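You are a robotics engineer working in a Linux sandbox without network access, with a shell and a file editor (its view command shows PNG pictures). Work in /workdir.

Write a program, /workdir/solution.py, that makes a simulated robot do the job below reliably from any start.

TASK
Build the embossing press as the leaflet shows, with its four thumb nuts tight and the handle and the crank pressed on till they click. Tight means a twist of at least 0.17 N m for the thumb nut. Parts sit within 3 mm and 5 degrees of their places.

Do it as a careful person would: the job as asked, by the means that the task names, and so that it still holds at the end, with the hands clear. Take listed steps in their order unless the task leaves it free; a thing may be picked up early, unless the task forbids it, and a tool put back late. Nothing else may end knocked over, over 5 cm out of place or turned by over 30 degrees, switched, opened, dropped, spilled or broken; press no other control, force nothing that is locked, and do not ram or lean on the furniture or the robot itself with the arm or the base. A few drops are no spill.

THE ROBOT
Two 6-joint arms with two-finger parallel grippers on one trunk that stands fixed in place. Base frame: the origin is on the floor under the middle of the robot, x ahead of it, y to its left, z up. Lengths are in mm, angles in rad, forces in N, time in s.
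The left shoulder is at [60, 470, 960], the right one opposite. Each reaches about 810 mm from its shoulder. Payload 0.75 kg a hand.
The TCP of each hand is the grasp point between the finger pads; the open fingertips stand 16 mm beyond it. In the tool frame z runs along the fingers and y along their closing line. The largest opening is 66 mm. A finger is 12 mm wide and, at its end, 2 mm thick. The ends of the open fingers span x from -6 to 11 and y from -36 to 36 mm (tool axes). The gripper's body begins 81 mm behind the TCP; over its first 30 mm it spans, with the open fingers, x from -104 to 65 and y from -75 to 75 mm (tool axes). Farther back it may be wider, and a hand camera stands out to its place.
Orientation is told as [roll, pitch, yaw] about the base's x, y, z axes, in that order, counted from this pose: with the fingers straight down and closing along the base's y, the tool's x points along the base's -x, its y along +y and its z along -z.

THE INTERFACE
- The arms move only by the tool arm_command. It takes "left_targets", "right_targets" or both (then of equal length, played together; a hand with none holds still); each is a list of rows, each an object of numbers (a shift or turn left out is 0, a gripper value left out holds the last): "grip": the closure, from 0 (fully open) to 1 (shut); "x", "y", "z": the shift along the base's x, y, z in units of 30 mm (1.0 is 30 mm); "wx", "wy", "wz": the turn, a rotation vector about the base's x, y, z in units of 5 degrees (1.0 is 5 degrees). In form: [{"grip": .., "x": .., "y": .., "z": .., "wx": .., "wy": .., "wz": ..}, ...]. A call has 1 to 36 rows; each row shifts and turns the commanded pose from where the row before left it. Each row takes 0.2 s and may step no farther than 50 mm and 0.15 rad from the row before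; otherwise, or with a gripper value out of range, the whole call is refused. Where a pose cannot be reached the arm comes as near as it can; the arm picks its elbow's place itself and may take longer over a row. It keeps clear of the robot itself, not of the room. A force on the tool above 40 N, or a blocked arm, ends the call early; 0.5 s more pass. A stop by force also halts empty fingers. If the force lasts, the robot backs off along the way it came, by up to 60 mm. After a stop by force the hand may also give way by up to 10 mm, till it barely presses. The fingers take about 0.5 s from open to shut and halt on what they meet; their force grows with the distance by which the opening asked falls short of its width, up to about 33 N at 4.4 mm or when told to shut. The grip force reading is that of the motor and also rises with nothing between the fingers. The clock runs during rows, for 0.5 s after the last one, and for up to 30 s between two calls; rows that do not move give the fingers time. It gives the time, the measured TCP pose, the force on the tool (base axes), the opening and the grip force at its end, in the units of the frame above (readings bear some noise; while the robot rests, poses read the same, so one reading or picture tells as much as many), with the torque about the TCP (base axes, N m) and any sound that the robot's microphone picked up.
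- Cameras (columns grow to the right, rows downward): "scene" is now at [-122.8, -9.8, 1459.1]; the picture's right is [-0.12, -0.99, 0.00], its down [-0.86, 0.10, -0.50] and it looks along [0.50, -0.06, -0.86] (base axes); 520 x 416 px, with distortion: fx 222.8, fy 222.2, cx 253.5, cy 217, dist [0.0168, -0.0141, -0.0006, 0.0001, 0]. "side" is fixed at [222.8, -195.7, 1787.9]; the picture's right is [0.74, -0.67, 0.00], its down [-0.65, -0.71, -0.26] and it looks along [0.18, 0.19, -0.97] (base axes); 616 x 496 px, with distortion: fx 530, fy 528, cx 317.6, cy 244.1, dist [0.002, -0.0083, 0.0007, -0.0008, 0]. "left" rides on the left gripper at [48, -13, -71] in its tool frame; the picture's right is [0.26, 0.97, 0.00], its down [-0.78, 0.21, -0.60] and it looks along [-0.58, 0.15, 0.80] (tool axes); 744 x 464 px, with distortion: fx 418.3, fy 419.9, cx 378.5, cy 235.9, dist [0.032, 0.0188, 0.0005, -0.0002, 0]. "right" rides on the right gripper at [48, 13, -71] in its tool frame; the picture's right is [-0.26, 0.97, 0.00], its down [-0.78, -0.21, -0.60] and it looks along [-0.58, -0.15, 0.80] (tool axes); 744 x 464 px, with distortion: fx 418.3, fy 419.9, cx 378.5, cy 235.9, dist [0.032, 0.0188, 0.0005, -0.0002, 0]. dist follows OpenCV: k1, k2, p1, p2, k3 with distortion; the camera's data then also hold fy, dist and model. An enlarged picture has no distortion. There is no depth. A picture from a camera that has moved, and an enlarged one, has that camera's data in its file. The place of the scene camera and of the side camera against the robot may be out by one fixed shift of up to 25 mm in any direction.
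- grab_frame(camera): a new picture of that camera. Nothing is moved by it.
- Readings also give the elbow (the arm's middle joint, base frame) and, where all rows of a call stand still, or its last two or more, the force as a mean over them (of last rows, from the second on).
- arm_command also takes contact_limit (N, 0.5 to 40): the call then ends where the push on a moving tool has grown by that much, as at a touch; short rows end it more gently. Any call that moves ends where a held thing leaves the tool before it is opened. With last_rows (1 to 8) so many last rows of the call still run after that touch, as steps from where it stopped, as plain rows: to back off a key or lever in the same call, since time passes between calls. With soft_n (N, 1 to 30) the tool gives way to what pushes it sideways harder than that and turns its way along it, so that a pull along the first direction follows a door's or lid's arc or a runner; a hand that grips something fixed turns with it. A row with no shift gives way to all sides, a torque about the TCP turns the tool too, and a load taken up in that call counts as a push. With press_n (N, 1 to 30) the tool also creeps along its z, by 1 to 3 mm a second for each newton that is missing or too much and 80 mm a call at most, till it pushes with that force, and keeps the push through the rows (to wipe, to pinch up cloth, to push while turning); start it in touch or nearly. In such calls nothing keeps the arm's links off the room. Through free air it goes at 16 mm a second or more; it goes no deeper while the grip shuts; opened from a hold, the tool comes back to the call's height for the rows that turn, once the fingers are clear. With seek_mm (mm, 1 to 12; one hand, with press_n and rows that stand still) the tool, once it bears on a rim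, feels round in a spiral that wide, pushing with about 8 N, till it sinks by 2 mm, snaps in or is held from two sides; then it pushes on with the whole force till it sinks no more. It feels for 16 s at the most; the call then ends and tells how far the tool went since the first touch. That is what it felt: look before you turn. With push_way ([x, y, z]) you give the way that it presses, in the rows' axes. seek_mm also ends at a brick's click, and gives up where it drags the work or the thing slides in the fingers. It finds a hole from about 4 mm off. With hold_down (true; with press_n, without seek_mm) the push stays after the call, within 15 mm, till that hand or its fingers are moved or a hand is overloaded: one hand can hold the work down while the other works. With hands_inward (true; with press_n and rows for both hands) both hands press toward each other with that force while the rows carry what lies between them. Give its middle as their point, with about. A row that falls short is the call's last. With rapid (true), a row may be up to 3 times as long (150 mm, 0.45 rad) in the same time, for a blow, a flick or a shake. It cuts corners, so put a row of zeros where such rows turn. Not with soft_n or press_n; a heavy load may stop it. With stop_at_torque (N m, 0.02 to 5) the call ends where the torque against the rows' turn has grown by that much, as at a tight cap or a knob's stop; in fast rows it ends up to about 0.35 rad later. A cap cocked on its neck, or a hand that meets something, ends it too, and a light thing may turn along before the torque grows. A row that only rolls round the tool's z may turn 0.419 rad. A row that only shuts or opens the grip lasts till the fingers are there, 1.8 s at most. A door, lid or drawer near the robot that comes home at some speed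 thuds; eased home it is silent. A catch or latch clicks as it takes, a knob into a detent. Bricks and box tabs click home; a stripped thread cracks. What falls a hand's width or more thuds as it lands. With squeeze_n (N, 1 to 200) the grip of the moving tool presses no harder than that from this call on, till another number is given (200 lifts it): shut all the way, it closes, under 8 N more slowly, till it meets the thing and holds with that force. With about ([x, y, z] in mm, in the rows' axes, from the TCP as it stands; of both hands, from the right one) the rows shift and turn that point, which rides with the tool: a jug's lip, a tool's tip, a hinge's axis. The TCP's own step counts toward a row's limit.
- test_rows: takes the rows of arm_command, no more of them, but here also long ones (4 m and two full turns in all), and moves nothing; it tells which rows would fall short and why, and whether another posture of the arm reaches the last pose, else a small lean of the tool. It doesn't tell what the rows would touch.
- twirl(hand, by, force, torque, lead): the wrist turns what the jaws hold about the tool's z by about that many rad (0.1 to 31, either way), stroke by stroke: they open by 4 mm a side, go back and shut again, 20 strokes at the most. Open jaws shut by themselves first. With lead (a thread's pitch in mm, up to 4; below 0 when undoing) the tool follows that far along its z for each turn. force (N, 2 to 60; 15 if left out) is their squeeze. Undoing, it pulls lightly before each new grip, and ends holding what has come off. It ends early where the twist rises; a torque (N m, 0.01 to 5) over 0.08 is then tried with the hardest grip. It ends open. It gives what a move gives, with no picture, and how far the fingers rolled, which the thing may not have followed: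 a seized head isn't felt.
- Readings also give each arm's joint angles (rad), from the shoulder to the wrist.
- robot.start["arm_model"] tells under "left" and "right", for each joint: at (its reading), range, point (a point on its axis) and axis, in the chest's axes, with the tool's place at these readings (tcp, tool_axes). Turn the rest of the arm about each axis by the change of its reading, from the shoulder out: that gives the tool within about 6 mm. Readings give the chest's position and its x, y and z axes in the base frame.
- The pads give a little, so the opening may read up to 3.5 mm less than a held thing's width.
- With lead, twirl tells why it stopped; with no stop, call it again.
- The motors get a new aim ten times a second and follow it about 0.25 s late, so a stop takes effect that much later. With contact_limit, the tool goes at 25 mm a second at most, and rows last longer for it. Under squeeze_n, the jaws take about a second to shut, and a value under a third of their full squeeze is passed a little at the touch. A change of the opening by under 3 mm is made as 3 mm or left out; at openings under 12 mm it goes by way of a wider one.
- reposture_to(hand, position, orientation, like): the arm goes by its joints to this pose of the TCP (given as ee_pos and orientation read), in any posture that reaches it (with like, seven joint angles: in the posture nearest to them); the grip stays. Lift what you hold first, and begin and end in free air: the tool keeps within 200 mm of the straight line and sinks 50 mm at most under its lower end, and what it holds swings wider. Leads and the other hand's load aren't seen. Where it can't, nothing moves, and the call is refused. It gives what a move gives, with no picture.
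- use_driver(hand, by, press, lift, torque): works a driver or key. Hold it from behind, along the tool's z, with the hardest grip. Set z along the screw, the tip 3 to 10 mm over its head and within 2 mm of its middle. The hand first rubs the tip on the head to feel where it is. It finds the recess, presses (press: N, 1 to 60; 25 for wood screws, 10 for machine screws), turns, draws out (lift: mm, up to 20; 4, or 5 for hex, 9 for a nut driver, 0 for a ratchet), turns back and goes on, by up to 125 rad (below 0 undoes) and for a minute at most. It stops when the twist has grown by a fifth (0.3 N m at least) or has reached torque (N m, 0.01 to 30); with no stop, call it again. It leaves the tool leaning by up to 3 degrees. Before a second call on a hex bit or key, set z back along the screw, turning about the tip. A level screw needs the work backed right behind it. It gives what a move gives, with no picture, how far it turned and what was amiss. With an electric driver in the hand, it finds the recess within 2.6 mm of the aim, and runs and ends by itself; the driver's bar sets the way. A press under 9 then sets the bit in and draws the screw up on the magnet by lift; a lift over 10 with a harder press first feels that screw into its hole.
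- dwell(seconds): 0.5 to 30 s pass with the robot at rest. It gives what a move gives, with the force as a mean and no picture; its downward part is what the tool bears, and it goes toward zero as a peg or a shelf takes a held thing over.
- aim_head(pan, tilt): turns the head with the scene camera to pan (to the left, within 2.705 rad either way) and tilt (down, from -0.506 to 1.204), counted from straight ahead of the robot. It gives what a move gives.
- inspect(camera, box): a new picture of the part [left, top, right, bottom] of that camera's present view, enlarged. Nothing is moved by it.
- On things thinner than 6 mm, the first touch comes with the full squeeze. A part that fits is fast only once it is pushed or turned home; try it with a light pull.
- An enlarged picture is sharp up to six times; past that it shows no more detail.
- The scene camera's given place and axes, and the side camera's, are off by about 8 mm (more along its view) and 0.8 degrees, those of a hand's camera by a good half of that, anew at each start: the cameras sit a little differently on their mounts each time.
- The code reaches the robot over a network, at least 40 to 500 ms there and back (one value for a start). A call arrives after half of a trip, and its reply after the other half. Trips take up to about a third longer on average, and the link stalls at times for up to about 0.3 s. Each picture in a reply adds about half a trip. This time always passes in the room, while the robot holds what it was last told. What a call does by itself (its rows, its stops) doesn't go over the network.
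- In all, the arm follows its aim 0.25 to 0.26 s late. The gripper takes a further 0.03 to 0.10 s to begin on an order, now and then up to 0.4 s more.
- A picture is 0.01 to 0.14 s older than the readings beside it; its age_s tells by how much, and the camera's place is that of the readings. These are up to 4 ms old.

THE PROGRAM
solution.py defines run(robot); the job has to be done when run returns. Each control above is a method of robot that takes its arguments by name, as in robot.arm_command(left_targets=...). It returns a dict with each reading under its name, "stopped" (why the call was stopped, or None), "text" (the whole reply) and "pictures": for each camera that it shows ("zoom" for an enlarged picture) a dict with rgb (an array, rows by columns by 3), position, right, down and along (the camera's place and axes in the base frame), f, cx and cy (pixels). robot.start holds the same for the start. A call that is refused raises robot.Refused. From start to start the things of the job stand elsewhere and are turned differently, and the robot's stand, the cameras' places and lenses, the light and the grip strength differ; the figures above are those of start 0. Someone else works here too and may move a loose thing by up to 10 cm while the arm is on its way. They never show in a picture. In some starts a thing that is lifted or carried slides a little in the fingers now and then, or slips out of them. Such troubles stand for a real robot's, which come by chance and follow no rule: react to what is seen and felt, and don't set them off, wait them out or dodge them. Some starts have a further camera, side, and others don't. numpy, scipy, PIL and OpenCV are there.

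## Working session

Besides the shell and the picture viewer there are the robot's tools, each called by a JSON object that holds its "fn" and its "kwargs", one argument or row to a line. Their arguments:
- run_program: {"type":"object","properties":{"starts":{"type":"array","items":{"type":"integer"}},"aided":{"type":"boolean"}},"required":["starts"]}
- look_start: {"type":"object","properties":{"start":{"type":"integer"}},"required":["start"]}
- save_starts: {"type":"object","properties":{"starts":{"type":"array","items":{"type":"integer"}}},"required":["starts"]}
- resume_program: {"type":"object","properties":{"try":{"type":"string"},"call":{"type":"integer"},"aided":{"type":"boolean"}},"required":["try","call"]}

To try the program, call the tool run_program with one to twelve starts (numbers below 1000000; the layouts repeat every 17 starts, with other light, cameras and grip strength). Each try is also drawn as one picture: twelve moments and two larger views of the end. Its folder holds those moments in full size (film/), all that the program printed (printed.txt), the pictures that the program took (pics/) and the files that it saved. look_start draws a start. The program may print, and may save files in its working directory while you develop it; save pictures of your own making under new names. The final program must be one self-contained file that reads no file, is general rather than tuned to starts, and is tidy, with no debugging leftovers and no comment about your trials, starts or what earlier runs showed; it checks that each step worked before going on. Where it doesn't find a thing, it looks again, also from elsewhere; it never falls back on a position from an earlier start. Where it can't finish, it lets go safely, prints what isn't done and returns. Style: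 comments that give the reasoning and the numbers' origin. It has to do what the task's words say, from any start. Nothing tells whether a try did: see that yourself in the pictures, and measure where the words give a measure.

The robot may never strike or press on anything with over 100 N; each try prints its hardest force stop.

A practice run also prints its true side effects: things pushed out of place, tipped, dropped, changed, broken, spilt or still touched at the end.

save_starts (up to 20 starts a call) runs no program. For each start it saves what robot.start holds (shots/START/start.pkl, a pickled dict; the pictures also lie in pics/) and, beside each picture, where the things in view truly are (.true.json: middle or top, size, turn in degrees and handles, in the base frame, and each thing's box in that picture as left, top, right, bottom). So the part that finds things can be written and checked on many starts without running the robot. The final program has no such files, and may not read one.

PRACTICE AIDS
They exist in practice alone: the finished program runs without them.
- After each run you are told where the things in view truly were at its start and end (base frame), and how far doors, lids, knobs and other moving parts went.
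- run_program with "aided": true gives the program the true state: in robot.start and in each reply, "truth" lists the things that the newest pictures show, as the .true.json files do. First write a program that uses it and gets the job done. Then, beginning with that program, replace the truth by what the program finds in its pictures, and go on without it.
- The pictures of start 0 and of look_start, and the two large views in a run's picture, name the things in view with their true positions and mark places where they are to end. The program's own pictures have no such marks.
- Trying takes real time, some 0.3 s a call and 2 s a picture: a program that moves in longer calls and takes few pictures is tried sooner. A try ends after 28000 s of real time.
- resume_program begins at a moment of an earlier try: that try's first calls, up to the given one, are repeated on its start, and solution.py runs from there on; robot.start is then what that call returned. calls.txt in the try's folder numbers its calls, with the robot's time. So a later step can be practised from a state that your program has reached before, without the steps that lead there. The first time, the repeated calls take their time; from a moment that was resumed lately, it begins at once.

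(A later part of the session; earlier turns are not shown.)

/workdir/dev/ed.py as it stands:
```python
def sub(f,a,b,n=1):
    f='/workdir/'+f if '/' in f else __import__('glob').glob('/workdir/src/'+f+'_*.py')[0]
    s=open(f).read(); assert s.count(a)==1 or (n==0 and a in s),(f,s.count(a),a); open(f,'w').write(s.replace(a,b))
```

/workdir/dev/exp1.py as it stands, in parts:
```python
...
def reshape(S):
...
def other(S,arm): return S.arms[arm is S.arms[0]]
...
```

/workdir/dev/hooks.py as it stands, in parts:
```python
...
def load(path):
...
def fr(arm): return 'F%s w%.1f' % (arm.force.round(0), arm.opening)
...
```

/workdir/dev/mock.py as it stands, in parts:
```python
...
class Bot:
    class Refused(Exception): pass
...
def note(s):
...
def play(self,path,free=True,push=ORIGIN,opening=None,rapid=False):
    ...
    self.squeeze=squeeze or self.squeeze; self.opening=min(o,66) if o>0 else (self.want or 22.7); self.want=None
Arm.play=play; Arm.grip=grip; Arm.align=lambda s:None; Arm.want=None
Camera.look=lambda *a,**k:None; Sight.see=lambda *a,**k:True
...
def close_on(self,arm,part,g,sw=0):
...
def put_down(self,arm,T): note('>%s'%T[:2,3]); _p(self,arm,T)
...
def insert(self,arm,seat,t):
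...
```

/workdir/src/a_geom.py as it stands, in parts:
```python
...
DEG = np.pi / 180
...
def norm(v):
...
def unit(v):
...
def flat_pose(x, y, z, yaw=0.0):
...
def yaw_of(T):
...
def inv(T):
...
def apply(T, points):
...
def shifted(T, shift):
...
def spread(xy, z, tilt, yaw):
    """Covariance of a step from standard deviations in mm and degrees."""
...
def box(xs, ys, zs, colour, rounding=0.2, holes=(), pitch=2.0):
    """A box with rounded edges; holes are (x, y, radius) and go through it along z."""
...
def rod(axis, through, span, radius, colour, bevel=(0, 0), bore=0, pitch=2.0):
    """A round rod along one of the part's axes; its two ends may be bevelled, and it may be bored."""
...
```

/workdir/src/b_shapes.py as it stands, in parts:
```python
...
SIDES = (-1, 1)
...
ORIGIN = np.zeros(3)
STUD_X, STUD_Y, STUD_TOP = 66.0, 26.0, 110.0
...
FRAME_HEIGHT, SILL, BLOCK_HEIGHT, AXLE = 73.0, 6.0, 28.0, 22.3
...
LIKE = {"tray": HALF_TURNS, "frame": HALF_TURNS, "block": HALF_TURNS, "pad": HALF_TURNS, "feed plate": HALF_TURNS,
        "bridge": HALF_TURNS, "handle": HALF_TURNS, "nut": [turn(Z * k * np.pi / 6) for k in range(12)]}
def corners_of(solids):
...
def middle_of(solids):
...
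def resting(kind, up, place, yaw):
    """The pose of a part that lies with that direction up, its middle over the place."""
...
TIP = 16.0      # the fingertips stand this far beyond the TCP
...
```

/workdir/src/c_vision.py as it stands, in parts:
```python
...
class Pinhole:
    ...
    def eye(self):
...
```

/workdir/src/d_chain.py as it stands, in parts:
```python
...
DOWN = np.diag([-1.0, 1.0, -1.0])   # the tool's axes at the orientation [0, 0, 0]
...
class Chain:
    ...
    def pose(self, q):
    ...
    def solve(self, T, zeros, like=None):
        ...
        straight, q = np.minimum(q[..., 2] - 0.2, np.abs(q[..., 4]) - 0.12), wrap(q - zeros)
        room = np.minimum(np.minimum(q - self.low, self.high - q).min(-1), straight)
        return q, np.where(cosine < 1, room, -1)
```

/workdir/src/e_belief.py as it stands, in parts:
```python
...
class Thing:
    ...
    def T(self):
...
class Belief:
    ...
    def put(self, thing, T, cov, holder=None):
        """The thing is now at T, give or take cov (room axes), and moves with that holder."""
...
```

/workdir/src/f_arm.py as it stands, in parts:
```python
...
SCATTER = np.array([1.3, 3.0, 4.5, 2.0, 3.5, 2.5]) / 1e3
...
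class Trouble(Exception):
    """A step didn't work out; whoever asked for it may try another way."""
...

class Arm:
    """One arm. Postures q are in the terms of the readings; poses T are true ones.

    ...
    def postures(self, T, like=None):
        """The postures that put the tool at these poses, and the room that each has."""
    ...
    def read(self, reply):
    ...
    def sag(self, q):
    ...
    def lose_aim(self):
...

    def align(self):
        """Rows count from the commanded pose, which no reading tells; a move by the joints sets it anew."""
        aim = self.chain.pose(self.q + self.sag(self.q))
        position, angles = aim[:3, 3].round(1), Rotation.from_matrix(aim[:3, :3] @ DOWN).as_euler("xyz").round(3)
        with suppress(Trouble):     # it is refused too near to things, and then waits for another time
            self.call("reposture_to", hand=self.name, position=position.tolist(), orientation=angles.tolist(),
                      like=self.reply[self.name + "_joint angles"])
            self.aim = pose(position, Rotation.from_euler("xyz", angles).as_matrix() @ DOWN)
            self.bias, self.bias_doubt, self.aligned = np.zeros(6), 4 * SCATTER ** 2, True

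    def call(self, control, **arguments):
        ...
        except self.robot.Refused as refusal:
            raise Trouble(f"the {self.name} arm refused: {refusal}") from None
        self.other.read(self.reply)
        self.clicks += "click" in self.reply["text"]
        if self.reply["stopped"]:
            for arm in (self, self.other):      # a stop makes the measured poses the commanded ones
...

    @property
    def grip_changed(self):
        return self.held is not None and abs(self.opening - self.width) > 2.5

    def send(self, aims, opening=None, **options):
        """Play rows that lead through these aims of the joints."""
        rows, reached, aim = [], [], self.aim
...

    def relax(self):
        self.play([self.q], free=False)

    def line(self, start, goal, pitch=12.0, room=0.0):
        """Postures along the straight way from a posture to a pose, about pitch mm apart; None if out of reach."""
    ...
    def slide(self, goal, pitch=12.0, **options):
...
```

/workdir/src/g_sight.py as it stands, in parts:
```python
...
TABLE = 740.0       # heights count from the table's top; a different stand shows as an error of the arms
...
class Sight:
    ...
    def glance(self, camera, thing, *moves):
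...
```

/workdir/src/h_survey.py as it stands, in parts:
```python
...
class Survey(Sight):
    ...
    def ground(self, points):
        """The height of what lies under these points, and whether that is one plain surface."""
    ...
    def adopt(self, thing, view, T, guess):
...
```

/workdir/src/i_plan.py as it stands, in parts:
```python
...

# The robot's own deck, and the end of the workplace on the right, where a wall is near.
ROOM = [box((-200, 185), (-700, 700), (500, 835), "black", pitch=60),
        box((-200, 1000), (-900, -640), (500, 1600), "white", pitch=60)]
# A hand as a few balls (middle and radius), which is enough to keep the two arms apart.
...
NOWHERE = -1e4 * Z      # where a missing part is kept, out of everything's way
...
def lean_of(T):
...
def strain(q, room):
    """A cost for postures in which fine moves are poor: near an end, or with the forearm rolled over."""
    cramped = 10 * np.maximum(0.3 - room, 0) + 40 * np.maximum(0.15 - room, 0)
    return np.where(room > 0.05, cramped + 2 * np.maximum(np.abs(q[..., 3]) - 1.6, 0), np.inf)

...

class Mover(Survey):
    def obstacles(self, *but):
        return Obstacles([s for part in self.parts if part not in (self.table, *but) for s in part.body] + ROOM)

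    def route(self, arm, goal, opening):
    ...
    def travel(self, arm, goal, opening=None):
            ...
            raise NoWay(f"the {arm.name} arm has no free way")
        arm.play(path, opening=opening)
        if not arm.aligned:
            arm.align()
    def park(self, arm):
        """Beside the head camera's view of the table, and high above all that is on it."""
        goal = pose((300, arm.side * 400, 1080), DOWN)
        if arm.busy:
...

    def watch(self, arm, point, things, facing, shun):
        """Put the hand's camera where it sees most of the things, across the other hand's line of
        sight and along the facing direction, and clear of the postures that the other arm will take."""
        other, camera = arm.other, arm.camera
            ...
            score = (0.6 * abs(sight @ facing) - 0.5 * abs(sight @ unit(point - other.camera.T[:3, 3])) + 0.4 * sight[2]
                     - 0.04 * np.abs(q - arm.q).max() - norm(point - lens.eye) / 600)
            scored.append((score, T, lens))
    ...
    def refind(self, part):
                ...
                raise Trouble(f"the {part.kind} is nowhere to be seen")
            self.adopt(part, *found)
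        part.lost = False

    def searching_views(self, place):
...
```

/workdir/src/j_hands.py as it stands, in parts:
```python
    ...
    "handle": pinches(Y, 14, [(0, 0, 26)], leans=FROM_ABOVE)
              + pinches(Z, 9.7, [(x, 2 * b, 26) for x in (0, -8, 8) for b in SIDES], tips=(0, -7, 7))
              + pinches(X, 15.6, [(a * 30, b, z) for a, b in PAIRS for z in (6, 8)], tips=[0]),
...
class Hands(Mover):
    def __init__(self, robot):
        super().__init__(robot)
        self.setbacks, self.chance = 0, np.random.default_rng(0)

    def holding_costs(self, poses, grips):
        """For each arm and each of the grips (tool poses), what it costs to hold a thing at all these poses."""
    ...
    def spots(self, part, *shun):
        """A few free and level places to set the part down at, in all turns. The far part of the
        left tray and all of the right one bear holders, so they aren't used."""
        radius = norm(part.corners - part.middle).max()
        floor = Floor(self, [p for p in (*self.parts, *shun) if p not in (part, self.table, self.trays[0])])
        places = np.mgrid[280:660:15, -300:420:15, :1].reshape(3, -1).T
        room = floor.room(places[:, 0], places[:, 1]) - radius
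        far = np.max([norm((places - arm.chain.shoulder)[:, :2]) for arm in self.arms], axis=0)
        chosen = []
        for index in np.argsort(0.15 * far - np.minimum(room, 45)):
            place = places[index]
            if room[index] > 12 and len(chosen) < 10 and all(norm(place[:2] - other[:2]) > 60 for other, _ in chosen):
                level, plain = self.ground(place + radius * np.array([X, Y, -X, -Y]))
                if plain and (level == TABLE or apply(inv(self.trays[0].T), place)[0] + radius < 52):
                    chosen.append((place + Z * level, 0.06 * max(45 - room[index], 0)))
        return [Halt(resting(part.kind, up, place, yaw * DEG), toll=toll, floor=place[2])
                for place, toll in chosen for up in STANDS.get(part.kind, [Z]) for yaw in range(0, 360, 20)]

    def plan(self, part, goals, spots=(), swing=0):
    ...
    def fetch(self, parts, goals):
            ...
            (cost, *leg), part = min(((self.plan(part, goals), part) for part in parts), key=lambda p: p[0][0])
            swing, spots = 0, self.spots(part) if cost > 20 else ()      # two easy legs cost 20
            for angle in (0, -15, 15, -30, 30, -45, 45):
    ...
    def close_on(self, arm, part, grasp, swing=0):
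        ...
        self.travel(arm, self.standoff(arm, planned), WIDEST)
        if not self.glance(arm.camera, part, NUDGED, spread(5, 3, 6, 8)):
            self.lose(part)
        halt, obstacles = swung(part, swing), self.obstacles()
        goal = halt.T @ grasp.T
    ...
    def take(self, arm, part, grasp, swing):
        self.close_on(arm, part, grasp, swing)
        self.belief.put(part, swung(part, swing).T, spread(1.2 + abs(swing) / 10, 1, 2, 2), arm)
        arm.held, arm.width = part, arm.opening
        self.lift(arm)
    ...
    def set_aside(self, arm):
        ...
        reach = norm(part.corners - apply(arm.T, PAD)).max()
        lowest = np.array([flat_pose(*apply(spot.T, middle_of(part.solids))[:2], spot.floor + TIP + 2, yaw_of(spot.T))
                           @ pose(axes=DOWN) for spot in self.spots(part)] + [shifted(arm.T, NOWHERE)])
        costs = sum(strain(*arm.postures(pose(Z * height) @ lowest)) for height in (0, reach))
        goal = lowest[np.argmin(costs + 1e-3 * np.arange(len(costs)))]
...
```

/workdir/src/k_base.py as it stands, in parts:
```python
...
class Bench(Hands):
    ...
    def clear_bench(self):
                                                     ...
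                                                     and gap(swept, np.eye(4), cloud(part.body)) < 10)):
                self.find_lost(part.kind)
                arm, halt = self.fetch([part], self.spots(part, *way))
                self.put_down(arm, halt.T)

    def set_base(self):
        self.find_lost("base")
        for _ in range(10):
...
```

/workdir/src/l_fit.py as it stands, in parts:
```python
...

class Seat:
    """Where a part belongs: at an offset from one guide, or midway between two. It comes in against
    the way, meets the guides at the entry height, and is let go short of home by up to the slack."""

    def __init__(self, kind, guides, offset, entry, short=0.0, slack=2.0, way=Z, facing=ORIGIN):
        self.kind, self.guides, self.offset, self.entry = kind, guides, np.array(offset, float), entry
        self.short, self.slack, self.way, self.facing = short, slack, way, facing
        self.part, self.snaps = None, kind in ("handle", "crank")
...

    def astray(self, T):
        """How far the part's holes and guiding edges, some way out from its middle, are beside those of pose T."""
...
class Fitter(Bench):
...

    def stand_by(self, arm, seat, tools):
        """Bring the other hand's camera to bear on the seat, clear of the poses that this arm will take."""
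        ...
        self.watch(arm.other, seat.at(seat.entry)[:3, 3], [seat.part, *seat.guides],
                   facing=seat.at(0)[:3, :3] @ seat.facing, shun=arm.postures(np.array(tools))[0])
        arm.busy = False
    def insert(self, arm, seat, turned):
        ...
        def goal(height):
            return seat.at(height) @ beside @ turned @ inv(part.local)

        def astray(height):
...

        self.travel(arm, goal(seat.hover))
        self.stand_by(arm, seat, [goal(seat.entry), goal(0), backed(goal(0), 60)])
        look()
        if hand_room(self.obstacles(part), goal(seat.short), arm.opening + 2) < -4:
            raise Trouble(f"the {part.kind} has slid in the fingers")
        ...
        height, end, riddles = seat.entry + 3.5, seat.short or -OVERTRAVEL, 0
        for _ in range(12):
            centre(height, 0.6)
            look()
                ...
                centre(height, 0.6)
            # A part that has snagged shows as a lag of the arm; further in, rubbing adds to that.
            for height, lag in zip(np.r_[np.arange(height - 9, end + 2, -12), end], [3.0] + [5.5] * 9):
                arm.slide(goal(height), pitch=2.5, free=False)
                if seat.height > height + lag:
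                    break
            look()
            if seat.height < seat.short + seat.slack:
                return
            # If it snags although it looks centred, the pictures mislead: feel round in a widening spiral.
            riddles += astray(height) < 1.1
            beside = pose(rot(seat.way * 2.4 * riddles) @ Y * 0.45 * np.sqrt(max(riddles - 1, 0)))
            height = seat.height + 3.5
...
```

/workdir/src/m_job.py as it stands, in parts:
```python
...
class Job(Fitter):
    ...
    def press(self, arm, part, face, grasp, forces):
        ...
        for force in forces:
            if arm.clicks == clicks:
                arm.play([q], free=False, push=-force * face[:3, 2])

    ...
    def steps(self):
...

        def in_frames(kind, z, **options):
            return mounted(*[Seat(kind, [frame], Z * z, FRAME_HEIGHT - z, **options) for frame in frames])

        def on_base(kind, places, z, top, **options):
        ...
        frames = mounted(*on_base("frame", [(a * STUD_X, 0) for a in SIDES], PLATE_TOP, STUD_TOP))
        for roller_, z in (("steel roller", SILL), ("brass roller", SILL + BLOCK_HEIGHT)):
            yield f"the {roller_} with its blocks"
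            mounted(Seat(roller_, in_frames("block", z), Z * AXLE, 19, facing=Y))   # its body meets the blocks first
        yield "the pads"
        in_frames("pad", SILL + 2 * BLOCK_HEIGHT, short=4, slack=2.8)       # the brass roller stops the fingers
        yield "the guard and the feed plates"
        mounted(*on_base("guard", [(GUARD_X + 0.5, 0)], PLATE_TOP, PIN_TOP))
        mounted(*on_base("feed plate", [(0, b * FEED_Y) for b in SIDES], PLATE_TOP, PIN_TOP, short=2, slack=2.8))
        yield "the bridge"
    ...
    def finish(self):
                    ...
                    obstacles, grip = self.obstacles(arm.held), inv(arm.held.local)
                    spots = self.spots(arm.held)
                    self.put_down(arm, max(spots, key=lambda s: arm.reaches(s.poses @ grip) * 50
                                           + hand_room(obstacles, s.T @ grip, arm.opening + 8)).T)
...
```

```bash
cd /workdir && cp -r src src_045 && cat > /tmp/e1.py <<'E'
exec(open('/workdir/dev/ed.py').read())
# elbow kept from the wall
sub('d','''        room = np.minimum(np.minimum(q - self.low, self.high - q).min(-1), straight)
''','''        tucked = 0.6 + 3 * np.sin(q[..., 0]) * np.sin(q[..., 1])    # the elbow may stand out 60 mm: a wall is near
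        room = np.min([np.minimum(q - self.low, self.high - q).min(-1), straight, tucked], axis=0)
''')
sub('i','''# The robot's own deck, and the end of the workplace on the right, where a wall is near.
ROOM = [box((-200, 185), (-700, 700), (500, 835), "black", pitch=60),
        box((-200, 1000), (-900, -640), (500, 1600), "white", pitch=60)]''','''# The robot's own deck, its shoulders with the upper arms over them, and the wall on the right.
ROOM = [box((-200, 185), (-700, 700), (500, 835), "black", pitch=60),
        *[rod(Z, (60, side * 470, 0), (750, 1200), 65, "black", pitch=20) for side in SIDES],
        box((-200, 1000), (-900, -625), (500, 1600), "white", pitch=60)]''')
sub('i','goal = pose((300, arm.side * 400, 1080), DOWN)','goal = pose((315, arm.side * 400, 1080), DOWN)')
sub('f','''    def align(self):
        """Rows count from the commanded pose, which no reading tells; a move by the joints sets it anew."""
        aim = self.chain.pose(self.q + self.sag(self.q))
        position, angles = aim[:3, 3].round(1), Rotation.from_matrix(aim[:3, :3] @ DOWN).as_euler("xyz").round(3)
        with suppress(Trouble):     # it is refused too near to things, and then waits for another time
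            self.call("reposture_to", hand=self.name, position=position.tolist(), orientation=angles.tolist(),
                      like=self.reply[self.name + "_joint angles"])
            self.aim = pose(position, Rotation.from_euler("xyz", angles).as_matrix() @ DOWN)
            self.bias, self.bias_doubt, self.aligned = np.zeros(6), 4 * SCATTER ** 2, True
''','''    def reposture(self, q):
        aim = self.chain.pose(q + self.sag(q))
        position, angles = aim[:3, 3].round(1), Rotation.from_matrix(aim[:3, :3] @ DOWN).as_euler("xyz").round(3)
        self.call("reposture_to", hand=self.name, position=position.tolist(), orientation=angles.tolist(),
                  like=np.insert(q, 2, 0).tolist())
        self.aim = pose(position, Rotation.from_euler("xyz", angles).as_matrix() @ DOWN)
        self.bias, self.bias_doubt, self.aligned = np.zeros(6), 4 * SCATTER ** 2, True

    def align(self):
        """Rows count from the commanded pose, which no reading tells; a move by the joints sets it anew."""
        with suppress(Trouble):     # it is refused too near to things, and then waits for another time
            self.reposture(self.q)
''')
sub('f','''        self.clicks += "click" in self.reply["text"]
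''','''        sounds = " ".join(line for line in self.reply["text"].splitlines() if line.startswith("heard"))
        self.clicks += "click" in sounds or "snap" in sounds
''')
sub('f','''    def relax(self):
''','''    def follow(self, path, opening):
        """Play a long way. Rows don't tell how the forearm is to roll where the wrist passes through
        straight, so that stretch is gone by the joints."""
        wrist = np.array([self.q, *path])[:, 4]
        bent = np.r_[0, np.flatnonzero(np.abs(wrist) > 0.2), len(path)]
        done = 0
        for before, after in zip(bent, bent[1:]):
            if wrist[before] * wrist[after] < 0:
                self.play(path[done:before] or [self.q], opening=opening)
                done = before
                with suppress(Refused):
                    self.reposture(path[after - 1])
                    done = after - 1
        self.play(path[done:], opening=opening)
        if np.abs(self.q - path[-1]).max() > 0.5:
            self.reposture(path[-1])

    def relax(self):
''')
sub('f','''class Arm:
    """One arm.''','''class Refused(Trouble):
    """The robot didn't take a call."""


class Arm:
    """One arm.''')
sub('f','raise Trouble(f"the {self.name} arm refused: {refusal}") from None','raise Refused(f"the {self.name} arm refused: {refusal}") from None')
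sub('f','''        with suppress(Trouble):     # it is refused too near to things, and then waits for another time''','''        with suppress(Refused):     # too near to things; it then waits for another time''')
sub('i','        arm.play(path, opening=opening)\n','        arm.follow(path, opening)\n')
# other viewpoint
sub('i','''    def watch(self, arm, point, things, facing, shun):
        """Put the hand's camera where it sees most of the things, across the other hand's line of
        sight and along the facing direction, and clear of the postures that the other arm will take."""''','''    def watch(self, arm, point, things, facing, shun, anew):
        """Put the hand's camera where it sees most of the things, along the facing direction and across the
        other hand's line of sight (anew: also across its own), and clear of the other arm's coming postures."""''')
sub('i','''                     - 0.04 * np.abs(q - arm.q).max() - norm(point - lens.eye) / 600)''','''                     - 3 * anew * (sight @ unit(point - camera.T[:3, 3])) ** 2
                     - 0.04 * np.abs(q - arm.q).max() - norm(point - lens.eye) / 600)''')
sub('l','''    def stand_by(self, arm, seat, tools):''','''    def stand_by(self, arm, seat, tools, anew=False):''')
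sub('l','''facing=seat.at(0)[:3, :3] @ seat.facing, shun=arm.postures(np.array(tools))[0])''','''seat.at(0)[:3, :3] @ seat.facing, arm.postures(np.array(tools))[0], anew)''')
# insertion
sub('l','''    the way, meets the guides at the entry height, and is let go short of home by up to the slack."""

    def __init__(self, kind, guides, offset, entry, short=0.0, slack=2.0, way=Z, facing=ORIGIN):''','''    the way, meets the guides at the entry height, hugs one side of them if told to, and is let go
    short of home, by up to the slack more."""

    def __init__(self, kind, guides, offset, entry, short=0.0, slack=2.8, way=Z, facing=ORIGIN, hug=ORIGIN):''')
sub('l','self.short, self.slack, self.way, self.facing = short, slack, way, facing','self.short, self.slack, self.way, self.facing, self.hug = short, slack, way, facing, hug')
sub('l','''    def astray(self, T):''','''    @property
    def lagging_end(self):
        """The height of the part's higher end."""
        return self.height + ROCKING.get(self.kind, 0) * self.tilt

    def astray(self, T):''')
sub('l','''

class Seat:''','''
# Long parts rock in the fingers when one end snags, this far from their middle, so the arm doesn't feel it.
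ROCKING = {"steel roller": 54, "brass roller": 54, "bridge": STUD_X}


class Seat:''')
sub('l','''            return seat.at(height) @ beside @ turned @ inv(part.local)
''','''            return seat.at(height) @ beside @ pose(seat.hug * (height < seat.entry - 8)) @ turned @ inv(part.local)
''')
sub('l','''        self.travel(arm, goal(seat.hover))
        self.stand_by(arm, seat, [goal(seat.entry), goal(0), backed(goal(0), 60)])
        look()
''','''        def stand_by(anew):
            self.stand_by(arm, seat, [goal(seat.entry), goal(0), backed(goal(0), 60)], anew)
            look()

        self.travel(arm, goal(seat.hover))
        stand_by(anew=False)
''')
sub('l','''        for _ in range(12):
            centre(height, 0.6)''','''        for attempt in range(12):
            if attempt in (4, 8):       # one camera judges poorly how far away things are
                stand_by(anew=True)
            centre(height, 0.6)''')
sub('l','''            # A part that has snagged shows as a lag of the arm; further in, rubbing adds to that.
            for height, lag in zip(np.r_[np.arange(height - 9, end + 2, -12), end], [3.0] + [5.5] * 9):
                arm.slide(goal(height), pitch=2.5, free=False)
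                if seat.height > height + lag:
                    break
            look()
            if seat.height < seat.short + seat.slack:
                return
''','''            # A snag shows as a lag of the arm. Further in, rubbing adds to that, and a stretched arm lags by itself.
            for height in np.r_[np.arange(height - 9, end + 2, -12), end]:
                arm.slide(goal(height), pitch=2.5, free=False)
                if part.kind in ROCKING and height > seat.entry - 10:
                    look()
                if seat.lagging_end > height + (3 if seat.height > seat.entry - 4 else 6.5) + attempt / 3:
                    break
            look()
            drops_home = attempt > 1 and not seat.snaps and seat.lagging_end < min(seat.entry - 5, 7)
            if seat.height < seat.short + seat.slack or drops_home:
                return
''')
sub('l','0.45 * np.sqrt(max(riddles - 1, 0))','0.55 * np.sqrt(max(riddles - 1, 0))')
sub('m','''        def in_frames(kind, z, **options):
            return mounted(*[Seat(kind, [frame], Z * z, FRAME_HEIGHT - z, **options) for frame in frames])
''','''        def in_frames(kind, z, short):
            """They hug the outer side, since a roller doesn't fit between two that stand inward.
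            Over a roller they are let go short, where the inner finger would meet it."""
            return mounted(*[Seat(kind, [frame], Z * z, FRAME_HEIGHT - z, short, hug=1.8 * side * X)
                             for side, frame in zip(SIDES, frames)])
''')
sub('m','''        for roller_, z in (("steel roller", SILL), ("brass roller", SILL + BLOCK_HEIGHT)):''','''        for roller_, z, short in (("steel roller", SILL, 0), ("brass roller", SILL + BLOCK_HEIGHT, 2.5)):''')
sub('m','''mounted(Seat(roller_, in_frames("block", z), Z * AXLE, 19, facing=Y))   # its body meets the blocks first''','''mounted(Seat(roller_, in_frames("block", z, short), (-0.3, 0, AXLE), 19, facing=Y))  # its body comes first''')
sub('m','''short=4, slack=2.8)       # the brass roller stops the fingers''','''short=4)''')
sub('m','short=2, slack=2.8))','short=2))')
sub('m','''            if arm.clicks == clicks:
''','''            if arm.clicks == clicks and norm(arm.force) < 35:       # at 40 N the robot backs off
''')
# spots by footprint, and the place a part came from
sub('j','''        """A few free and level places to set the part down at, in all turns. The far part of the
        left tray and all of the right one bear holders, so they aren't used."""
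        radius = norm(part.corners - part.middle).max()
        floor = Floor(self, [p for p in (*self.parts, *shun) if p not in (part, self.table, self.trays[0])])
        places = np.mgrid[280:660:15, -300:420:15, :1].reshape(3, -1).T
        room = floor.room(places[:, 0], places[:, 1]) - radius
        far = np.max([norm((places - arm.chain.shoulder)[:, :2]) for arm in self.arms], axis=0)
        chosen = []
        for index in np.argsort(0.15 * far - np.minimum(room, 45)):
            place = places[index]
            if room[index] > 12 and len(chosen) < 10 and all(norm(place[:2] - other[:2]) > 60 for other, _ in chosen):
                level, plain = self.ground(place + radius * np.array([X, Y, -X, -Y]))
                if plain and (level == TABLE or apply(inv(self.trays[0].T), place)[0] + radius < 52):
                    chosen.append((place + Z * level, 0.06 * max(45 - room[index], 0)))
        return [Halt(resting(part.kind, up, place, yaw * DEG), toll=toll, floor=place[2])
                for place, toll in chosen for up in STANDS.get(part.kind, [Z]) for yaw in range(0, 360, 20)]
''','''        """A few free and level places to set the part down at, in all turns that fit there. The far
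        part of the left tray and all of the right one bear holders, so they aren't used."""
        floor = Floor(self, [p for p in (*self.parts, *shun) if p not in (part, self.table, self.trays[0])])
        places = np.mgrid[280:660:15, -300:560:15, :1].reshape(3, -1).T
        stands = [resting(part.kind, up, ORIGIN, yaw * DEG) for up in STANDS.get(part.kind, [Z]) for yaw in range(0, 360, 20)]
        outline = np.r_[corners_of(part.solids)[::2], cloud(part.solids, 8)[:, :3]]
        feet = [apply(T, outline) for T in stands]
        rooms = np.array([floor.room(places[:, :1] + foot[:, 0], places[:, 1:2] + foot[:, 1]).min(1) for foot in feet]).T
        far = np.max([norm((places - arm.chain.shoulder)[:, :2]) for arm in self.arms], axis=0)
        chosen, halts = {}, []
        for index in np.argsort(0.15 * far - np.minimum(rooms, 45).mean(1)):
            place = places[index]
            if len(chosen) == 10 or any(norm(place - other) < 60 for other in chosen.values()):
                continue
            for k in np.flatnonzero(rooms[index] > 15):
                level, plain = self.ground(place + 1.1 * feet[k])
                if plain and (level == TABLE or apply(inv(self.trays[0].T), place + feet[k])[:, 0].max() < 50):
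                    chosen[index] = place
                    halts.append(Halt(shifted(stands[k], place + Z * level), toll=0.06 * max(45 - rooms[index, k], 0), floor=level))
        return halts
''')
sub('j','''            swing, spots = 0, self.spots(part) if cost > 20 else ()      # two easy legs cost 20''','''            swing, spots = 0, self.spots(part) + self.homes.get(part, []) if cost > 20 else ()      # two easy legs cost 20''')
sub('j','''        self.setbacks, self.chance = 0, np.random.default_rng(0)
''','''        self.setbacks, self.chance = 0, np.random.default_rng(0)
        self.homes = {}     # where each part was first taken from, as it can always go back there
''')
sub('j','''        self.close_on(arm, part, grasp, swing)
        self.belief.put(part, swung''','''        self.close_on(arm, part, grasp, swing)
        self.homes.setdefault(part, [Halt(part.T @ like, toll=2) for like in LIKE.get(part.kind, [np.eye(4)])])
        self.belief.put(part, swung''')
sub('k','''                self.find_lost(part.kind)
                arm, halt = self.fetch([part], self.spots(part, *way))
                self.put_down(arm, halt.T)
''','''                self.find_lost(part.kind)
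                spots = self.spots(part, *way) or (part.holder and self.homes[part])
                if spots:       # else the base has to go round it
                    arm, halt = self.fetch([part], spots)
                    self.put_down(arm, halt.T)
''')
sub('m','''                    spots = self.spots(arm.held)
''','''                    spots = self.spots(arm.held) + self.homes[arm.held]
''')
sub('j','''        lowest = np.array([flat_pose(*apply(spot.T, middle_of(part.solids))[:2], spot.floor + TIP + 2, yaw_of(spot.T))
                           @ pose(axes=DOWN) for spot in self.spots(part)] + [shifted(arm.T, NOWHERE)])''','''        lowest = np.array([flat_pose(*apply(spot.T, middle_of(part.solids))[:2], spot.floor + TIP + 2,
                                     yaw_of(spot.T @ inv(part.local) @ pose(axes=DOWN))) @ pose(axes=DOWN)
                           for spot in self.spots(part) + self.homes[part]])''')
# a part that the head has just confirmed
sub('j','''        if not self.glance(arm.camera, part, NUDGED, spread(5, 3, 6, 8)):
            self.lose(part)
''','''        vouched, self.vouched = self.vouched, None      # a shiny part may show poorly from close by
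        if not self.glance(arm.camera, part, NUDGED, spread(5, 3, 6, 8)) and part is not vouched:
            self.lose(part)
''')
sub('i','''class Mover(Survey):
''','''class Mover(Survey):
    vouched = None      # the part that has just been found again

''')
sub('i','''            self.adopt(part, *found)
        part.lost = False
''','''            self.adopt(part, *found)
        part.lost, self.vouched = False, part
''')
sub('dev/mock.py','Arm.align=lambda s:None;','Arm.align=lambda s:None; Arm.reposture=lambda s,q:(note("REPOSTURE"),setattr(s,"q",q),play(s,[q]));')
E
python /tmp/e1.py && cat dev/vis.py | head -20 && (OMP_NUM_THREADS=1 ONLY=crank,handle timeout 550 python dev/mock.py 1 2 3 4 5 6 7 8 > /tmp/m1.txt & OMP_NUM_THREADS=1 ONLY=crank,handle timeout 550 python dev/mock.py 9 10 11 12 13 14 15 16 17 > /tmp/m2.txt; wait; cat /tmp/m1.txt /tmp/m2.txt | cut -c1-330)
```

```text
import sys,json,glob,pickle,os
import numpy as np,cv2
np.set_printoptions(suppress=True,linewidth=220,precision=2)
for f in sorted(glob.glob('/workdir/src/*.py')): exec(compile(open(f).read(),f,'exec'))
def loadpic(path):
    j=json.load(open(path[:-3]+'json')); j['rgb']=cv2.imread(path)[:,:,::-1]; return j
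def draw(view,items,im=None,sc=1):
    if im is None: im=cv2.resize(view.rgb[:,:,::-1],None,fx=sc,fy=sc,interpolation=cv2.INTER_CUBIC).copy()
    for it in items:
        solids,T=it[:2]; o=Outline(view,solids,T,it[2] if len(it)>2 else ())
        for p in o.seen(view,T)[1][::2]:
            cv2.circle(im,tuple(int(x) for x in ((p+.5)*sc-.5)*16),6,it[3] if len(it)>3 else (0,255,0),-1,cv2.LINE_AA,4)
    return im
def sheet(ims,cols,path,sc=1):
    ims=[cv2.resize(i,None,fx=sc,fy=sc,interpolation=cv2.INTER_AREA) for i in ims]
    H=max(i.shape[0] for i in ims);W=max(i.shape[1] for i in ims)
    n=-(-len(ims)//cols); M=np.zeros((n*H,cols*W,3),np.uint8)
    for k,i in enumerate(ims): M[k//cols*H:k//cols*H+i.shape[0],k%cols*W:k%cols*W+i.shape[1]]=i
    cv2.imwrite(path,M)
## 1 12s cpu 214s sim blo:L15>[415. 360.] AT [465. -70.] -135 cra:L52>[376.  45.] cra:R46>30 press:L25 press:R60 LACK9 REPOSTURE han:L34(-2.2)>[495. 123.] han:L23>68 REPOSTURE REPOSTURE press:R0
## 2 9s cpu 198s sim AT [370. -60.] -127 cra:L53>[389. 112.] cra:R41>41 press:L5 press:R60 REPOSTURE han:L36>[353. 132.] han:L23>68 REPOSTURE REPOSTURE press:R0
## 3 10s cpu 244s sim blo:L8>[490. 150.] AT [385. -20.] -126 cra:L52>[376. 180.] cra:L1>[344. 142.] cra:R46>30 press:L0 press:R56 REPOSTURE han:L30>[415. 168.] han:L23>68 REPOSTURE REPOSTURE press:R0
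## 4 17s cpu 217s sim blo:L0>[325. 360.] AT [375. -70.] -128 cra:L53>[328.  84.] REPOSTURE cra:R46>30 LACK11 REPOSTURE press:L10 press:R60 REPOSTURE han:L28(-1.7) sw45>[352. 128.] han:L23>67 REPOSTURE REPOSTURE press:R0
## 5 41s cpu 235s sim blo:L0>[295. 165.] AT [350.  -5.] -122 cra:L48(-1.9) REPOSTURE>[391. 165.] REPOSTURE cra:L7>[322. 159.] cra:R41>41 press:L0 press:R56 REPOSTURE han:L23(0.4)>68(0.5) REPOSTURE REPOSTURE press:L0 REPOSTURE
## 6 11s cpu 201s sim blo:L0>[355. 420.] AT [400. -10.] -126 cra:L52>[373. 159.] REPOSTURE cra:R44(-0.8)>23 REPOSTURE press:L0 press:R61 REPOSTURE han:L22>22 REPOSTURE press:R0
## 7 9s cpu 195s sim AT [415. -20.] -128 cra:L52>[331. 105.] cra:R46>30 press:L5 press:R61 REPOSTURE han:L42(-2.1)>[398. 183.] han:L23>67 REPOSTURE REPOSTURE press:R0
## 8 12s cpu 256s sim blo:L0>[325. 390.] han:L22>[405. 409.] AT [375. -40.] -126 cra:L52>[378. 142.] cra:L1>[336. 127.] cra:R46>30 press:L5 press:R64 REPOSTURE han:L23>67 REPOSTURE REPOSTURE press:R0
## 9 13s cpu 226s sim blo:L8>[310. 330.] AT [ 370. -110.] -131 cra:L39(0.4)>[373.  69.] REPOSTURE cra:R46 REPOSTURE>30 press:L20 press:R56 han:L33(0.0)>[413.  87.] han:L23>68 REPOSTURE press:R0
## 10 18s cpu 213s sim AT [375. -10.] -124 cra:L53>[322. 150.] cra:R37>31 press:L0 press:R64 REPOSTURE han:L17>[387. 192.] han:L23>67 REPOSTURE REPOSTURE press:L0 REPOSTURE
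## 11 23s cpu 110s sim AT [470. -15.] -132 cra:L52>[391. 105.] cra:R46>30 press:L15 press:R65 REPOSTURE !!there is no way to take the handle !!there is no way to take the handle FAILED
## 12 8s cpu 181s sim AT [375.  -5.] -124 cra:L52>[328. 159.] REPOSTURE cra:R44>25 REPOSTURE press:L0 press:R64 REPOSTURE han:L12>7 REPOSTURE press:L0
## 13 10s cpu 180s sim AT [ 370. -100.] -130 cra:L39(0.5)>[373.  69.] REPOSTURE cra:R46 REPOSTURE>30 press:L20 press:R56 han:L38>53(-0.2) press:R0
## 14 18s cpu 244s sim blo:L8>[460. 150.] AT [350. -20.] -123 cra:L53(0.0)>[391. 150.] cra:L1>[314. 142.] cra:R38>36 press:L0 press:R56 REPOSTURE han:L13(-2.0)>[338. 177.] han:L23(0.3)>68 REPOSTURE REPOSTURE press:L0 REPOSTURE
## 15 16s cpu 194s sim AT [360. -10.] -123 cra:L53(0.0)>[303. 172.] cra:L1>[329. 157.] cra:R48>37 press:L0 press:R60 REPOSTURE han:L21>53(-0.1) REPOSTURE press:L0
## 16 11s cpu 199s sim AT [ 385. -125.] -133 cra:L52>[382.  45.] cra:R22>45 LACK7 LACK12 LACK7 REPOSTURE press:L25 press:R60 han:L39(-1.0) sw-15>[428.  72.] han:L23>68 REPOSTURE REPOSTURE press:R0
## 17 8s cpu 230s sim blo:L0>[370. 435.] AT [420.  -5.] -128 cra:L52>[331. 120.] cra:R46>30 press:L5 press:R60 REPOSTURE han:L26(-1.1)>[398. 198.] han:L23>67 REPOSTURE REPOSTURE press:L5 REPOSTURE
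```

```bash
cd /workdir && cat > /tmp/e2.py <<'E'
exec(open('/workdir/dev/ed.py').read())
sub('j','for x in (0, -8, 8) for b in SIDES], tips=(0, -7, 7))','for x in (0, -8, 8, -15, 15) for b in SIDES], tips=(0, -7, 7))')
sub('f','''                self.play(path[done:before] or [self.q], opening=opening)
                done = before
                with suppress(Refused):
                    self.reposture(path[after - 1])
                    done = after - 1
        self.play(path[done:], opening=opening)
        if np.abs(self.q - path[-1]).max() > 0.5:
            self.reposture(path[-1])
''','''                self.keep_to(path[done:before] or [self.q], opening)
                done = after - 1
                try:
                    self.reposture(path[done])
                except Refused:
                    self.keep_to(path[before:after], opening)
        self.keep_to(path[done:], opening)

    def keep_to(self, path, opening):
        self.play(path, opening=opening)
        if np.abs(self.q - path[-1]).max() > 0.7:
            self.lose_aim()
            self.align()
            raise Trouble(f"the {self.name} arm has left its way")
''')
sub('i','''    """A cost for postures in which fine moves are poor: near an end, or with the forearm rolled over."""''','''    """A cost for postures in which fine moves are poor: near an end, with the forearm rolled over or the wrist bent back."""''')
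sub('i','cramped + 2 * np.maximum(np.abs(q[..., 3]) - 1.6, 0), np.inf)','cramped + 2 * np.maximum(np.abs(q[..., 3]) - 1.6, 0) + 2 * (q[..., 4] < 0), np.inf)')
E
python /tmp/e2.py; cat > /tmp/x1.py <<'E'
_f=Hands.fetch
def fetch(self,parts,goals):
    p=parts[0]
    if p.kind=='handle':
        np.set_printoptions(precision=2); print(p.T, p.middle, self.trays[0].T[:3,3], yaw_of(self.trays[0].T)/DEG)
        gs=grasps_for('handle'); grips=np.array([g.T for g in gs]); ob=self.obstacles()
        for sw in (0,-15,15,-30,30):
            h=swung(p,sw); c=self.holding_costs(h.poses,grips)[0]; fr=h.floor_room(grips,np.array([g.width for g in gs]))
            r=[(round(hand_room(ob,h.T@gs[i].T,gs[i].width+h.spare),1),round(fr[i],1),round(c[i],1),round(lean_of(h.T@gs[i].T)/DEG),gs[i].width) for i in np.flatnonzero(c<np.inf)]
            print(sw,len(r),np.array(sorted(r)[::-1][:4]).tolist())
    return _f(self,parts,goals)
Hands.fetch=fetch
E
X=/tmp/x1.py OMP_NUM_THREADS=1 ONLY=handle timeout 550 python dev/mock.py 11 | cut -c1-250 | head -40
```

```text
[[ -0.8    0.1   -0.6  763.35]
 [ -0.59   0.09   0.8  217.14]
 [  0.13   0.99  -0.02 746.75]
 [  0.     0.     0.     1.  ]] [756.05 226.98 746.54] [553.09 252.71 740.07] -0.17114818198615434
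0 0 []
-15 0 []
15 0 []
-30 0 []
30 0 []
[[ -0.8    0.1   -0.6  763.35]
 [ -0.59   0.09   0.8  217.14]
 [  0.13   0.99  -0.02 746.75]
 [  0.     0.     0.     1.  ]] [756.05 226.98 746.54] [553.09 252.71 740.07] -0.17114818198615434
0 0 []
-15 0 []
15 0 []
-30 0 []
30 0 []
## 11 30s cpu 45s sim AT [470. -15.] -132 press:L15 press:R65 REPOSTURE !!there is no way to take the handle !!there is no way to take the handle FAILED
```

```bash
cd /workdir && cat > /tmp/t2.py <<'E'
exec(open('/workdir/dev/vis.py').read())
gs=[g for g in grasps_for('handle') if g.width<10]
T=resting('handle',Y,ORIGIN,0)
d={}
for g in gs:
    p=apply(g.T,PAD).round(0); M=T@g.T
    if p[1]>0 and abs(M[1,2])<.01 and M[2,2]<0: d.setdefault((p[0],round(M[1,1])),[]).append(round(np.arctan2(M[0,2],-M[2,2])/DEG))
for k,v in d.items(): print(k,min(v),max(v))
LAY=pickle.load(open('/workdir/dev/layouts.pkl','rb'))
for n in LAY:
    t=[T for k,T in LAY[n] if k=="small parts' tray"][0]
    for k,T in LAY[n]:
        if k=='handle': print(n,T[:3,3].round(),'in tray',apply(inv(t),T[:3,3]).round(),'x',T[:3,0].round(1),'z',T[:3,2].round(1),'dist %.0f'%norm(T[:2,3]-(60,470)))
E
python /tmp/t2.py; python dev/mont.py v/a.png 2 1.3 shots/11/pics/*scene.png shots/11/pics/*left.png
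```

```text
(np.float64(0.0), 1) -38 45
(np.float64(-8.0), 1) -45 38
(np.float64(8.0), 1) -23 52
(np.float64(-15.0), 1) -53 0
(np.float64(15.0), 1) 7 60
1 [673.  95. 748.] in tray [ 121. -100.    8.] x [-1.   0.3 -0.1] z [0.3 1.  0. ] dist 718
2 [596.  83. 754.] in tray [ 142. -124.   14.] x [ 0.9 -0.3 -0.2] z [-0.3 -1.  -0. ] dist 662
3 [673. 205. 747.] in tray [203. -51.   7.] x [-0.8  0.6  0. ] z [ 0.6  0.8 -0. ] dist 667
4 [612.  72. 752.] in tray [ 158. -125.   12.] x [ 1.  -0.2 -0.1] z [-0.2 -0.9 -0.3] dist 680
5 [643. 246. 747.] in tray [215. -14.   7.] x [-0.7 -0.7 -0. ] z [-0.7  0.7 -0. ] dist 625
6 [609. 174. 753.] in tray [101. -94.  13.] x [ 1.  0. -0.] z [ 0. -0.  1.] dist 624
7 [641. 167. 748.] in tray [138. -82.   8.] x [1.  0.  0.1] z [ 0. -1. -0.] dist 655
8 [559.  60. 749.] in tray [  89. -166.    9.] x [-1.  -0.1  0. ] z [-0.1  1.   0. ] dist 646
9 [580.  43. 745.] in tray [ 131. -117.    5.] x [ 0.6 -0.8 -0.1] z [-0.8 -0.6  0.2] dist 672
10 [593. 173. 754.] in tray [135. -90.  14.] x [1.  0.1 0. ] z [ 0.1 -1.   0.1] dist 610
11 [763. 217. 747.] in tray [210. -35.   6.] x [-0.8 -0.6  0.1] z [-0.6  0.8 -0. ] dist 747
12 [614. 182. 748.] in tray [153. -82.   8.] x [-0.  1.  0.] z [-0.2 -0.   1. ] dist 624
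13 [643.  78. 747.] in tray [195. -92.   7.] x [ 0. -1. -0.] z [-1. -0. -0.] dist 703
14 [579. 128. 749.] in tray [ 138. -123.    9.] x [ 1.  -0.2 -0.1] z [-0.2 -0.9 -0.3] dist 621
15 [586.  94. 748.] in tray [ 145. -161.    8.] x [-1.  -0.2  0. ] z [-0.1  0.9  0.3] dist 646
16 [605.  48. 748.] in tray [ 139. -100.    8.] x [1. 0. 0.] z [ 0.  -1.   0.1] dist 690
17 [664. 247. 749.] in tray [158. -17.   9.] x [-0.3  1.   0.1] z [ 1.   0.3 -0.1] dist 644
(603, 1934, 3)
```

View /workdir/v/a.png

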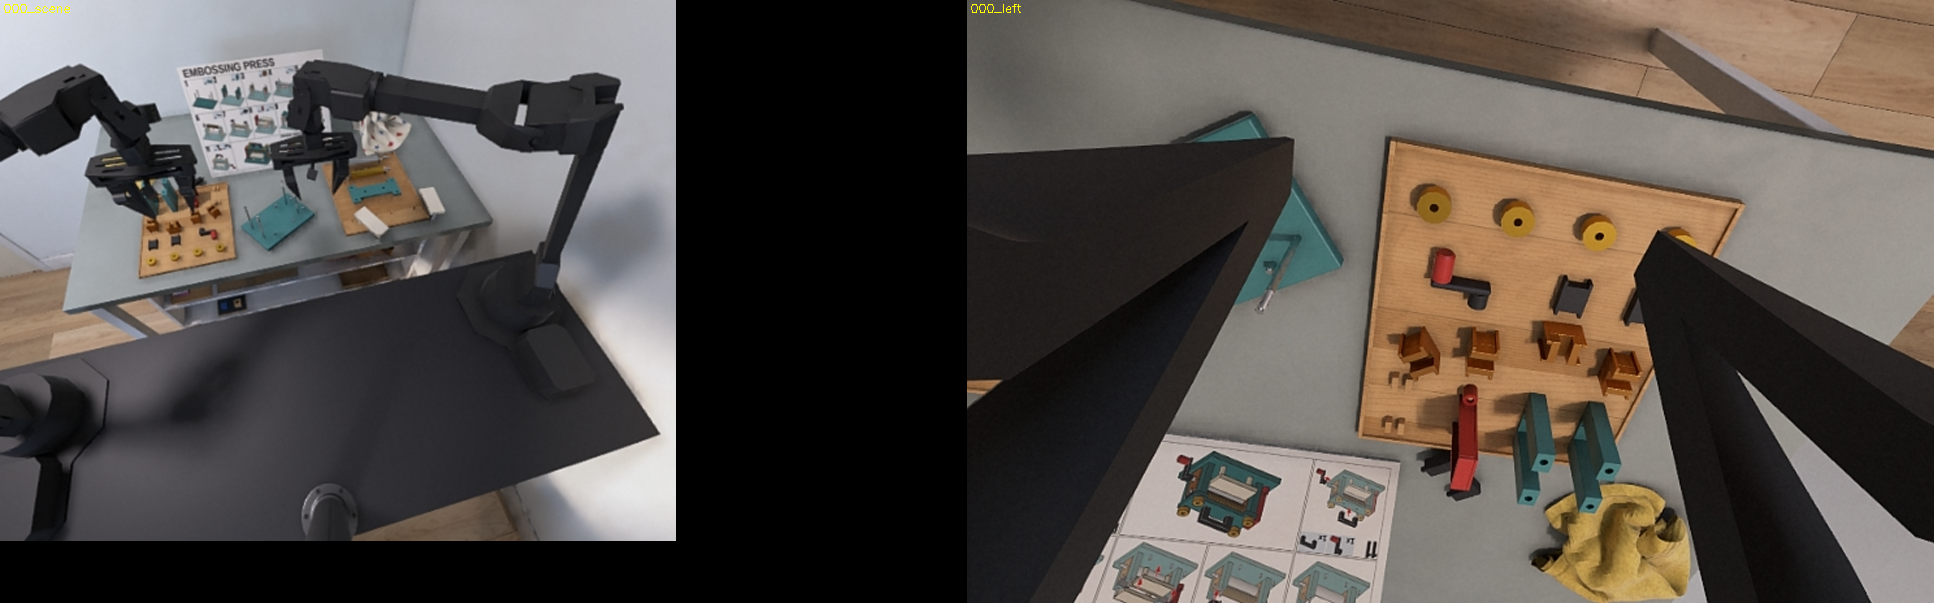

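```bash
cd /workdir && cat > /tmp/x1.py <<'E'
_f=Hands.fetch
def fetch(self,parts,goals):
    p=parts[0]
    if p.kind=='handle':
        np.set_printoptions(precision=2)
        gs=grasps_for('handle'); grips=np.array([g.T for g in gs]); ob=self.obstacles(); a=self.arms[0]
        for sw in (0,-15,-30,-45):
            h=swung(p,sw); tools=h.poses[:,None]@grips; tools=np.r_[tools,backed(tools[:1],55)]
            q,room=a.postures(tools); ok=(lean_of(tools[0])<STEEPEST)
            for i in np.argsort(-room.min(0)+9*~ok)[:3]: print(sw,gs[i].width,round(lean_of(tools[0,i])/DEG),room[:,i],(q[0,i]/DEG).round(),round(hand_room(ob,tools[0,i],gs[i].width+h.spare),1))
        raise SystemExit
    return _f(self,parts,goals)
Hands.fetch=fetch
E
X=/tmp/x1.py OMP_NUM_THREADS=1 ONLY=handle timeout 550 python dev/mock.py 11 | cut -c1-250 | head -40
```

```text
0 9.7 11 [-1. -1. -1.] [  18.   79.   11.   -2.   79. -123.] 0.2
0 9.7 37 [-1. -1. -1.] [  27.   83.   11.  -35.   70. -108.] -5.7
0 9.7 46 [-1. -1. -1.] [   9.   83.   11.   38.  111. -131.] -0.6
-15 9.7 15 [-1. -1. -1.] [  21.   80.   11.  -10.   77. -137.] 0.9
-15 9.7 17 [-1. -1. -1.] [  19.   80.   11.   -4.   72. -136.] -4.1
-15 9.7 24 [-1. -1. -1.] [  21.   81.   11.  -11.   67. -132.] -4.5
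-30 9.7 45 [-0.11 -0.04  0.19] [  23.   76.   29.  -28.   35. -129.] -20.1
-30 9.7 45 [-0.11 -0.04  0.19] [  23.   76.   29.  -28.   35. -129.] -20.1
-30 9.7 45 [-0.2  -0.1   0.16] [  22.   82.   19.  -25.   39. -133.] -21.0
-45 9.7 45 [-0.07  0.01  0.18] [  19.   74.   34.   -6.   26. -161.] -20.1
-45 9.7 45 [-0.07  0.01  0.18] [  19.   74.   34.   -6.   26. -161.] -20.1
-45 9.7 45 [-0.13 -0.05  0.19] [  19.   78.   27.   -5.   30. -162.] -21.0
```

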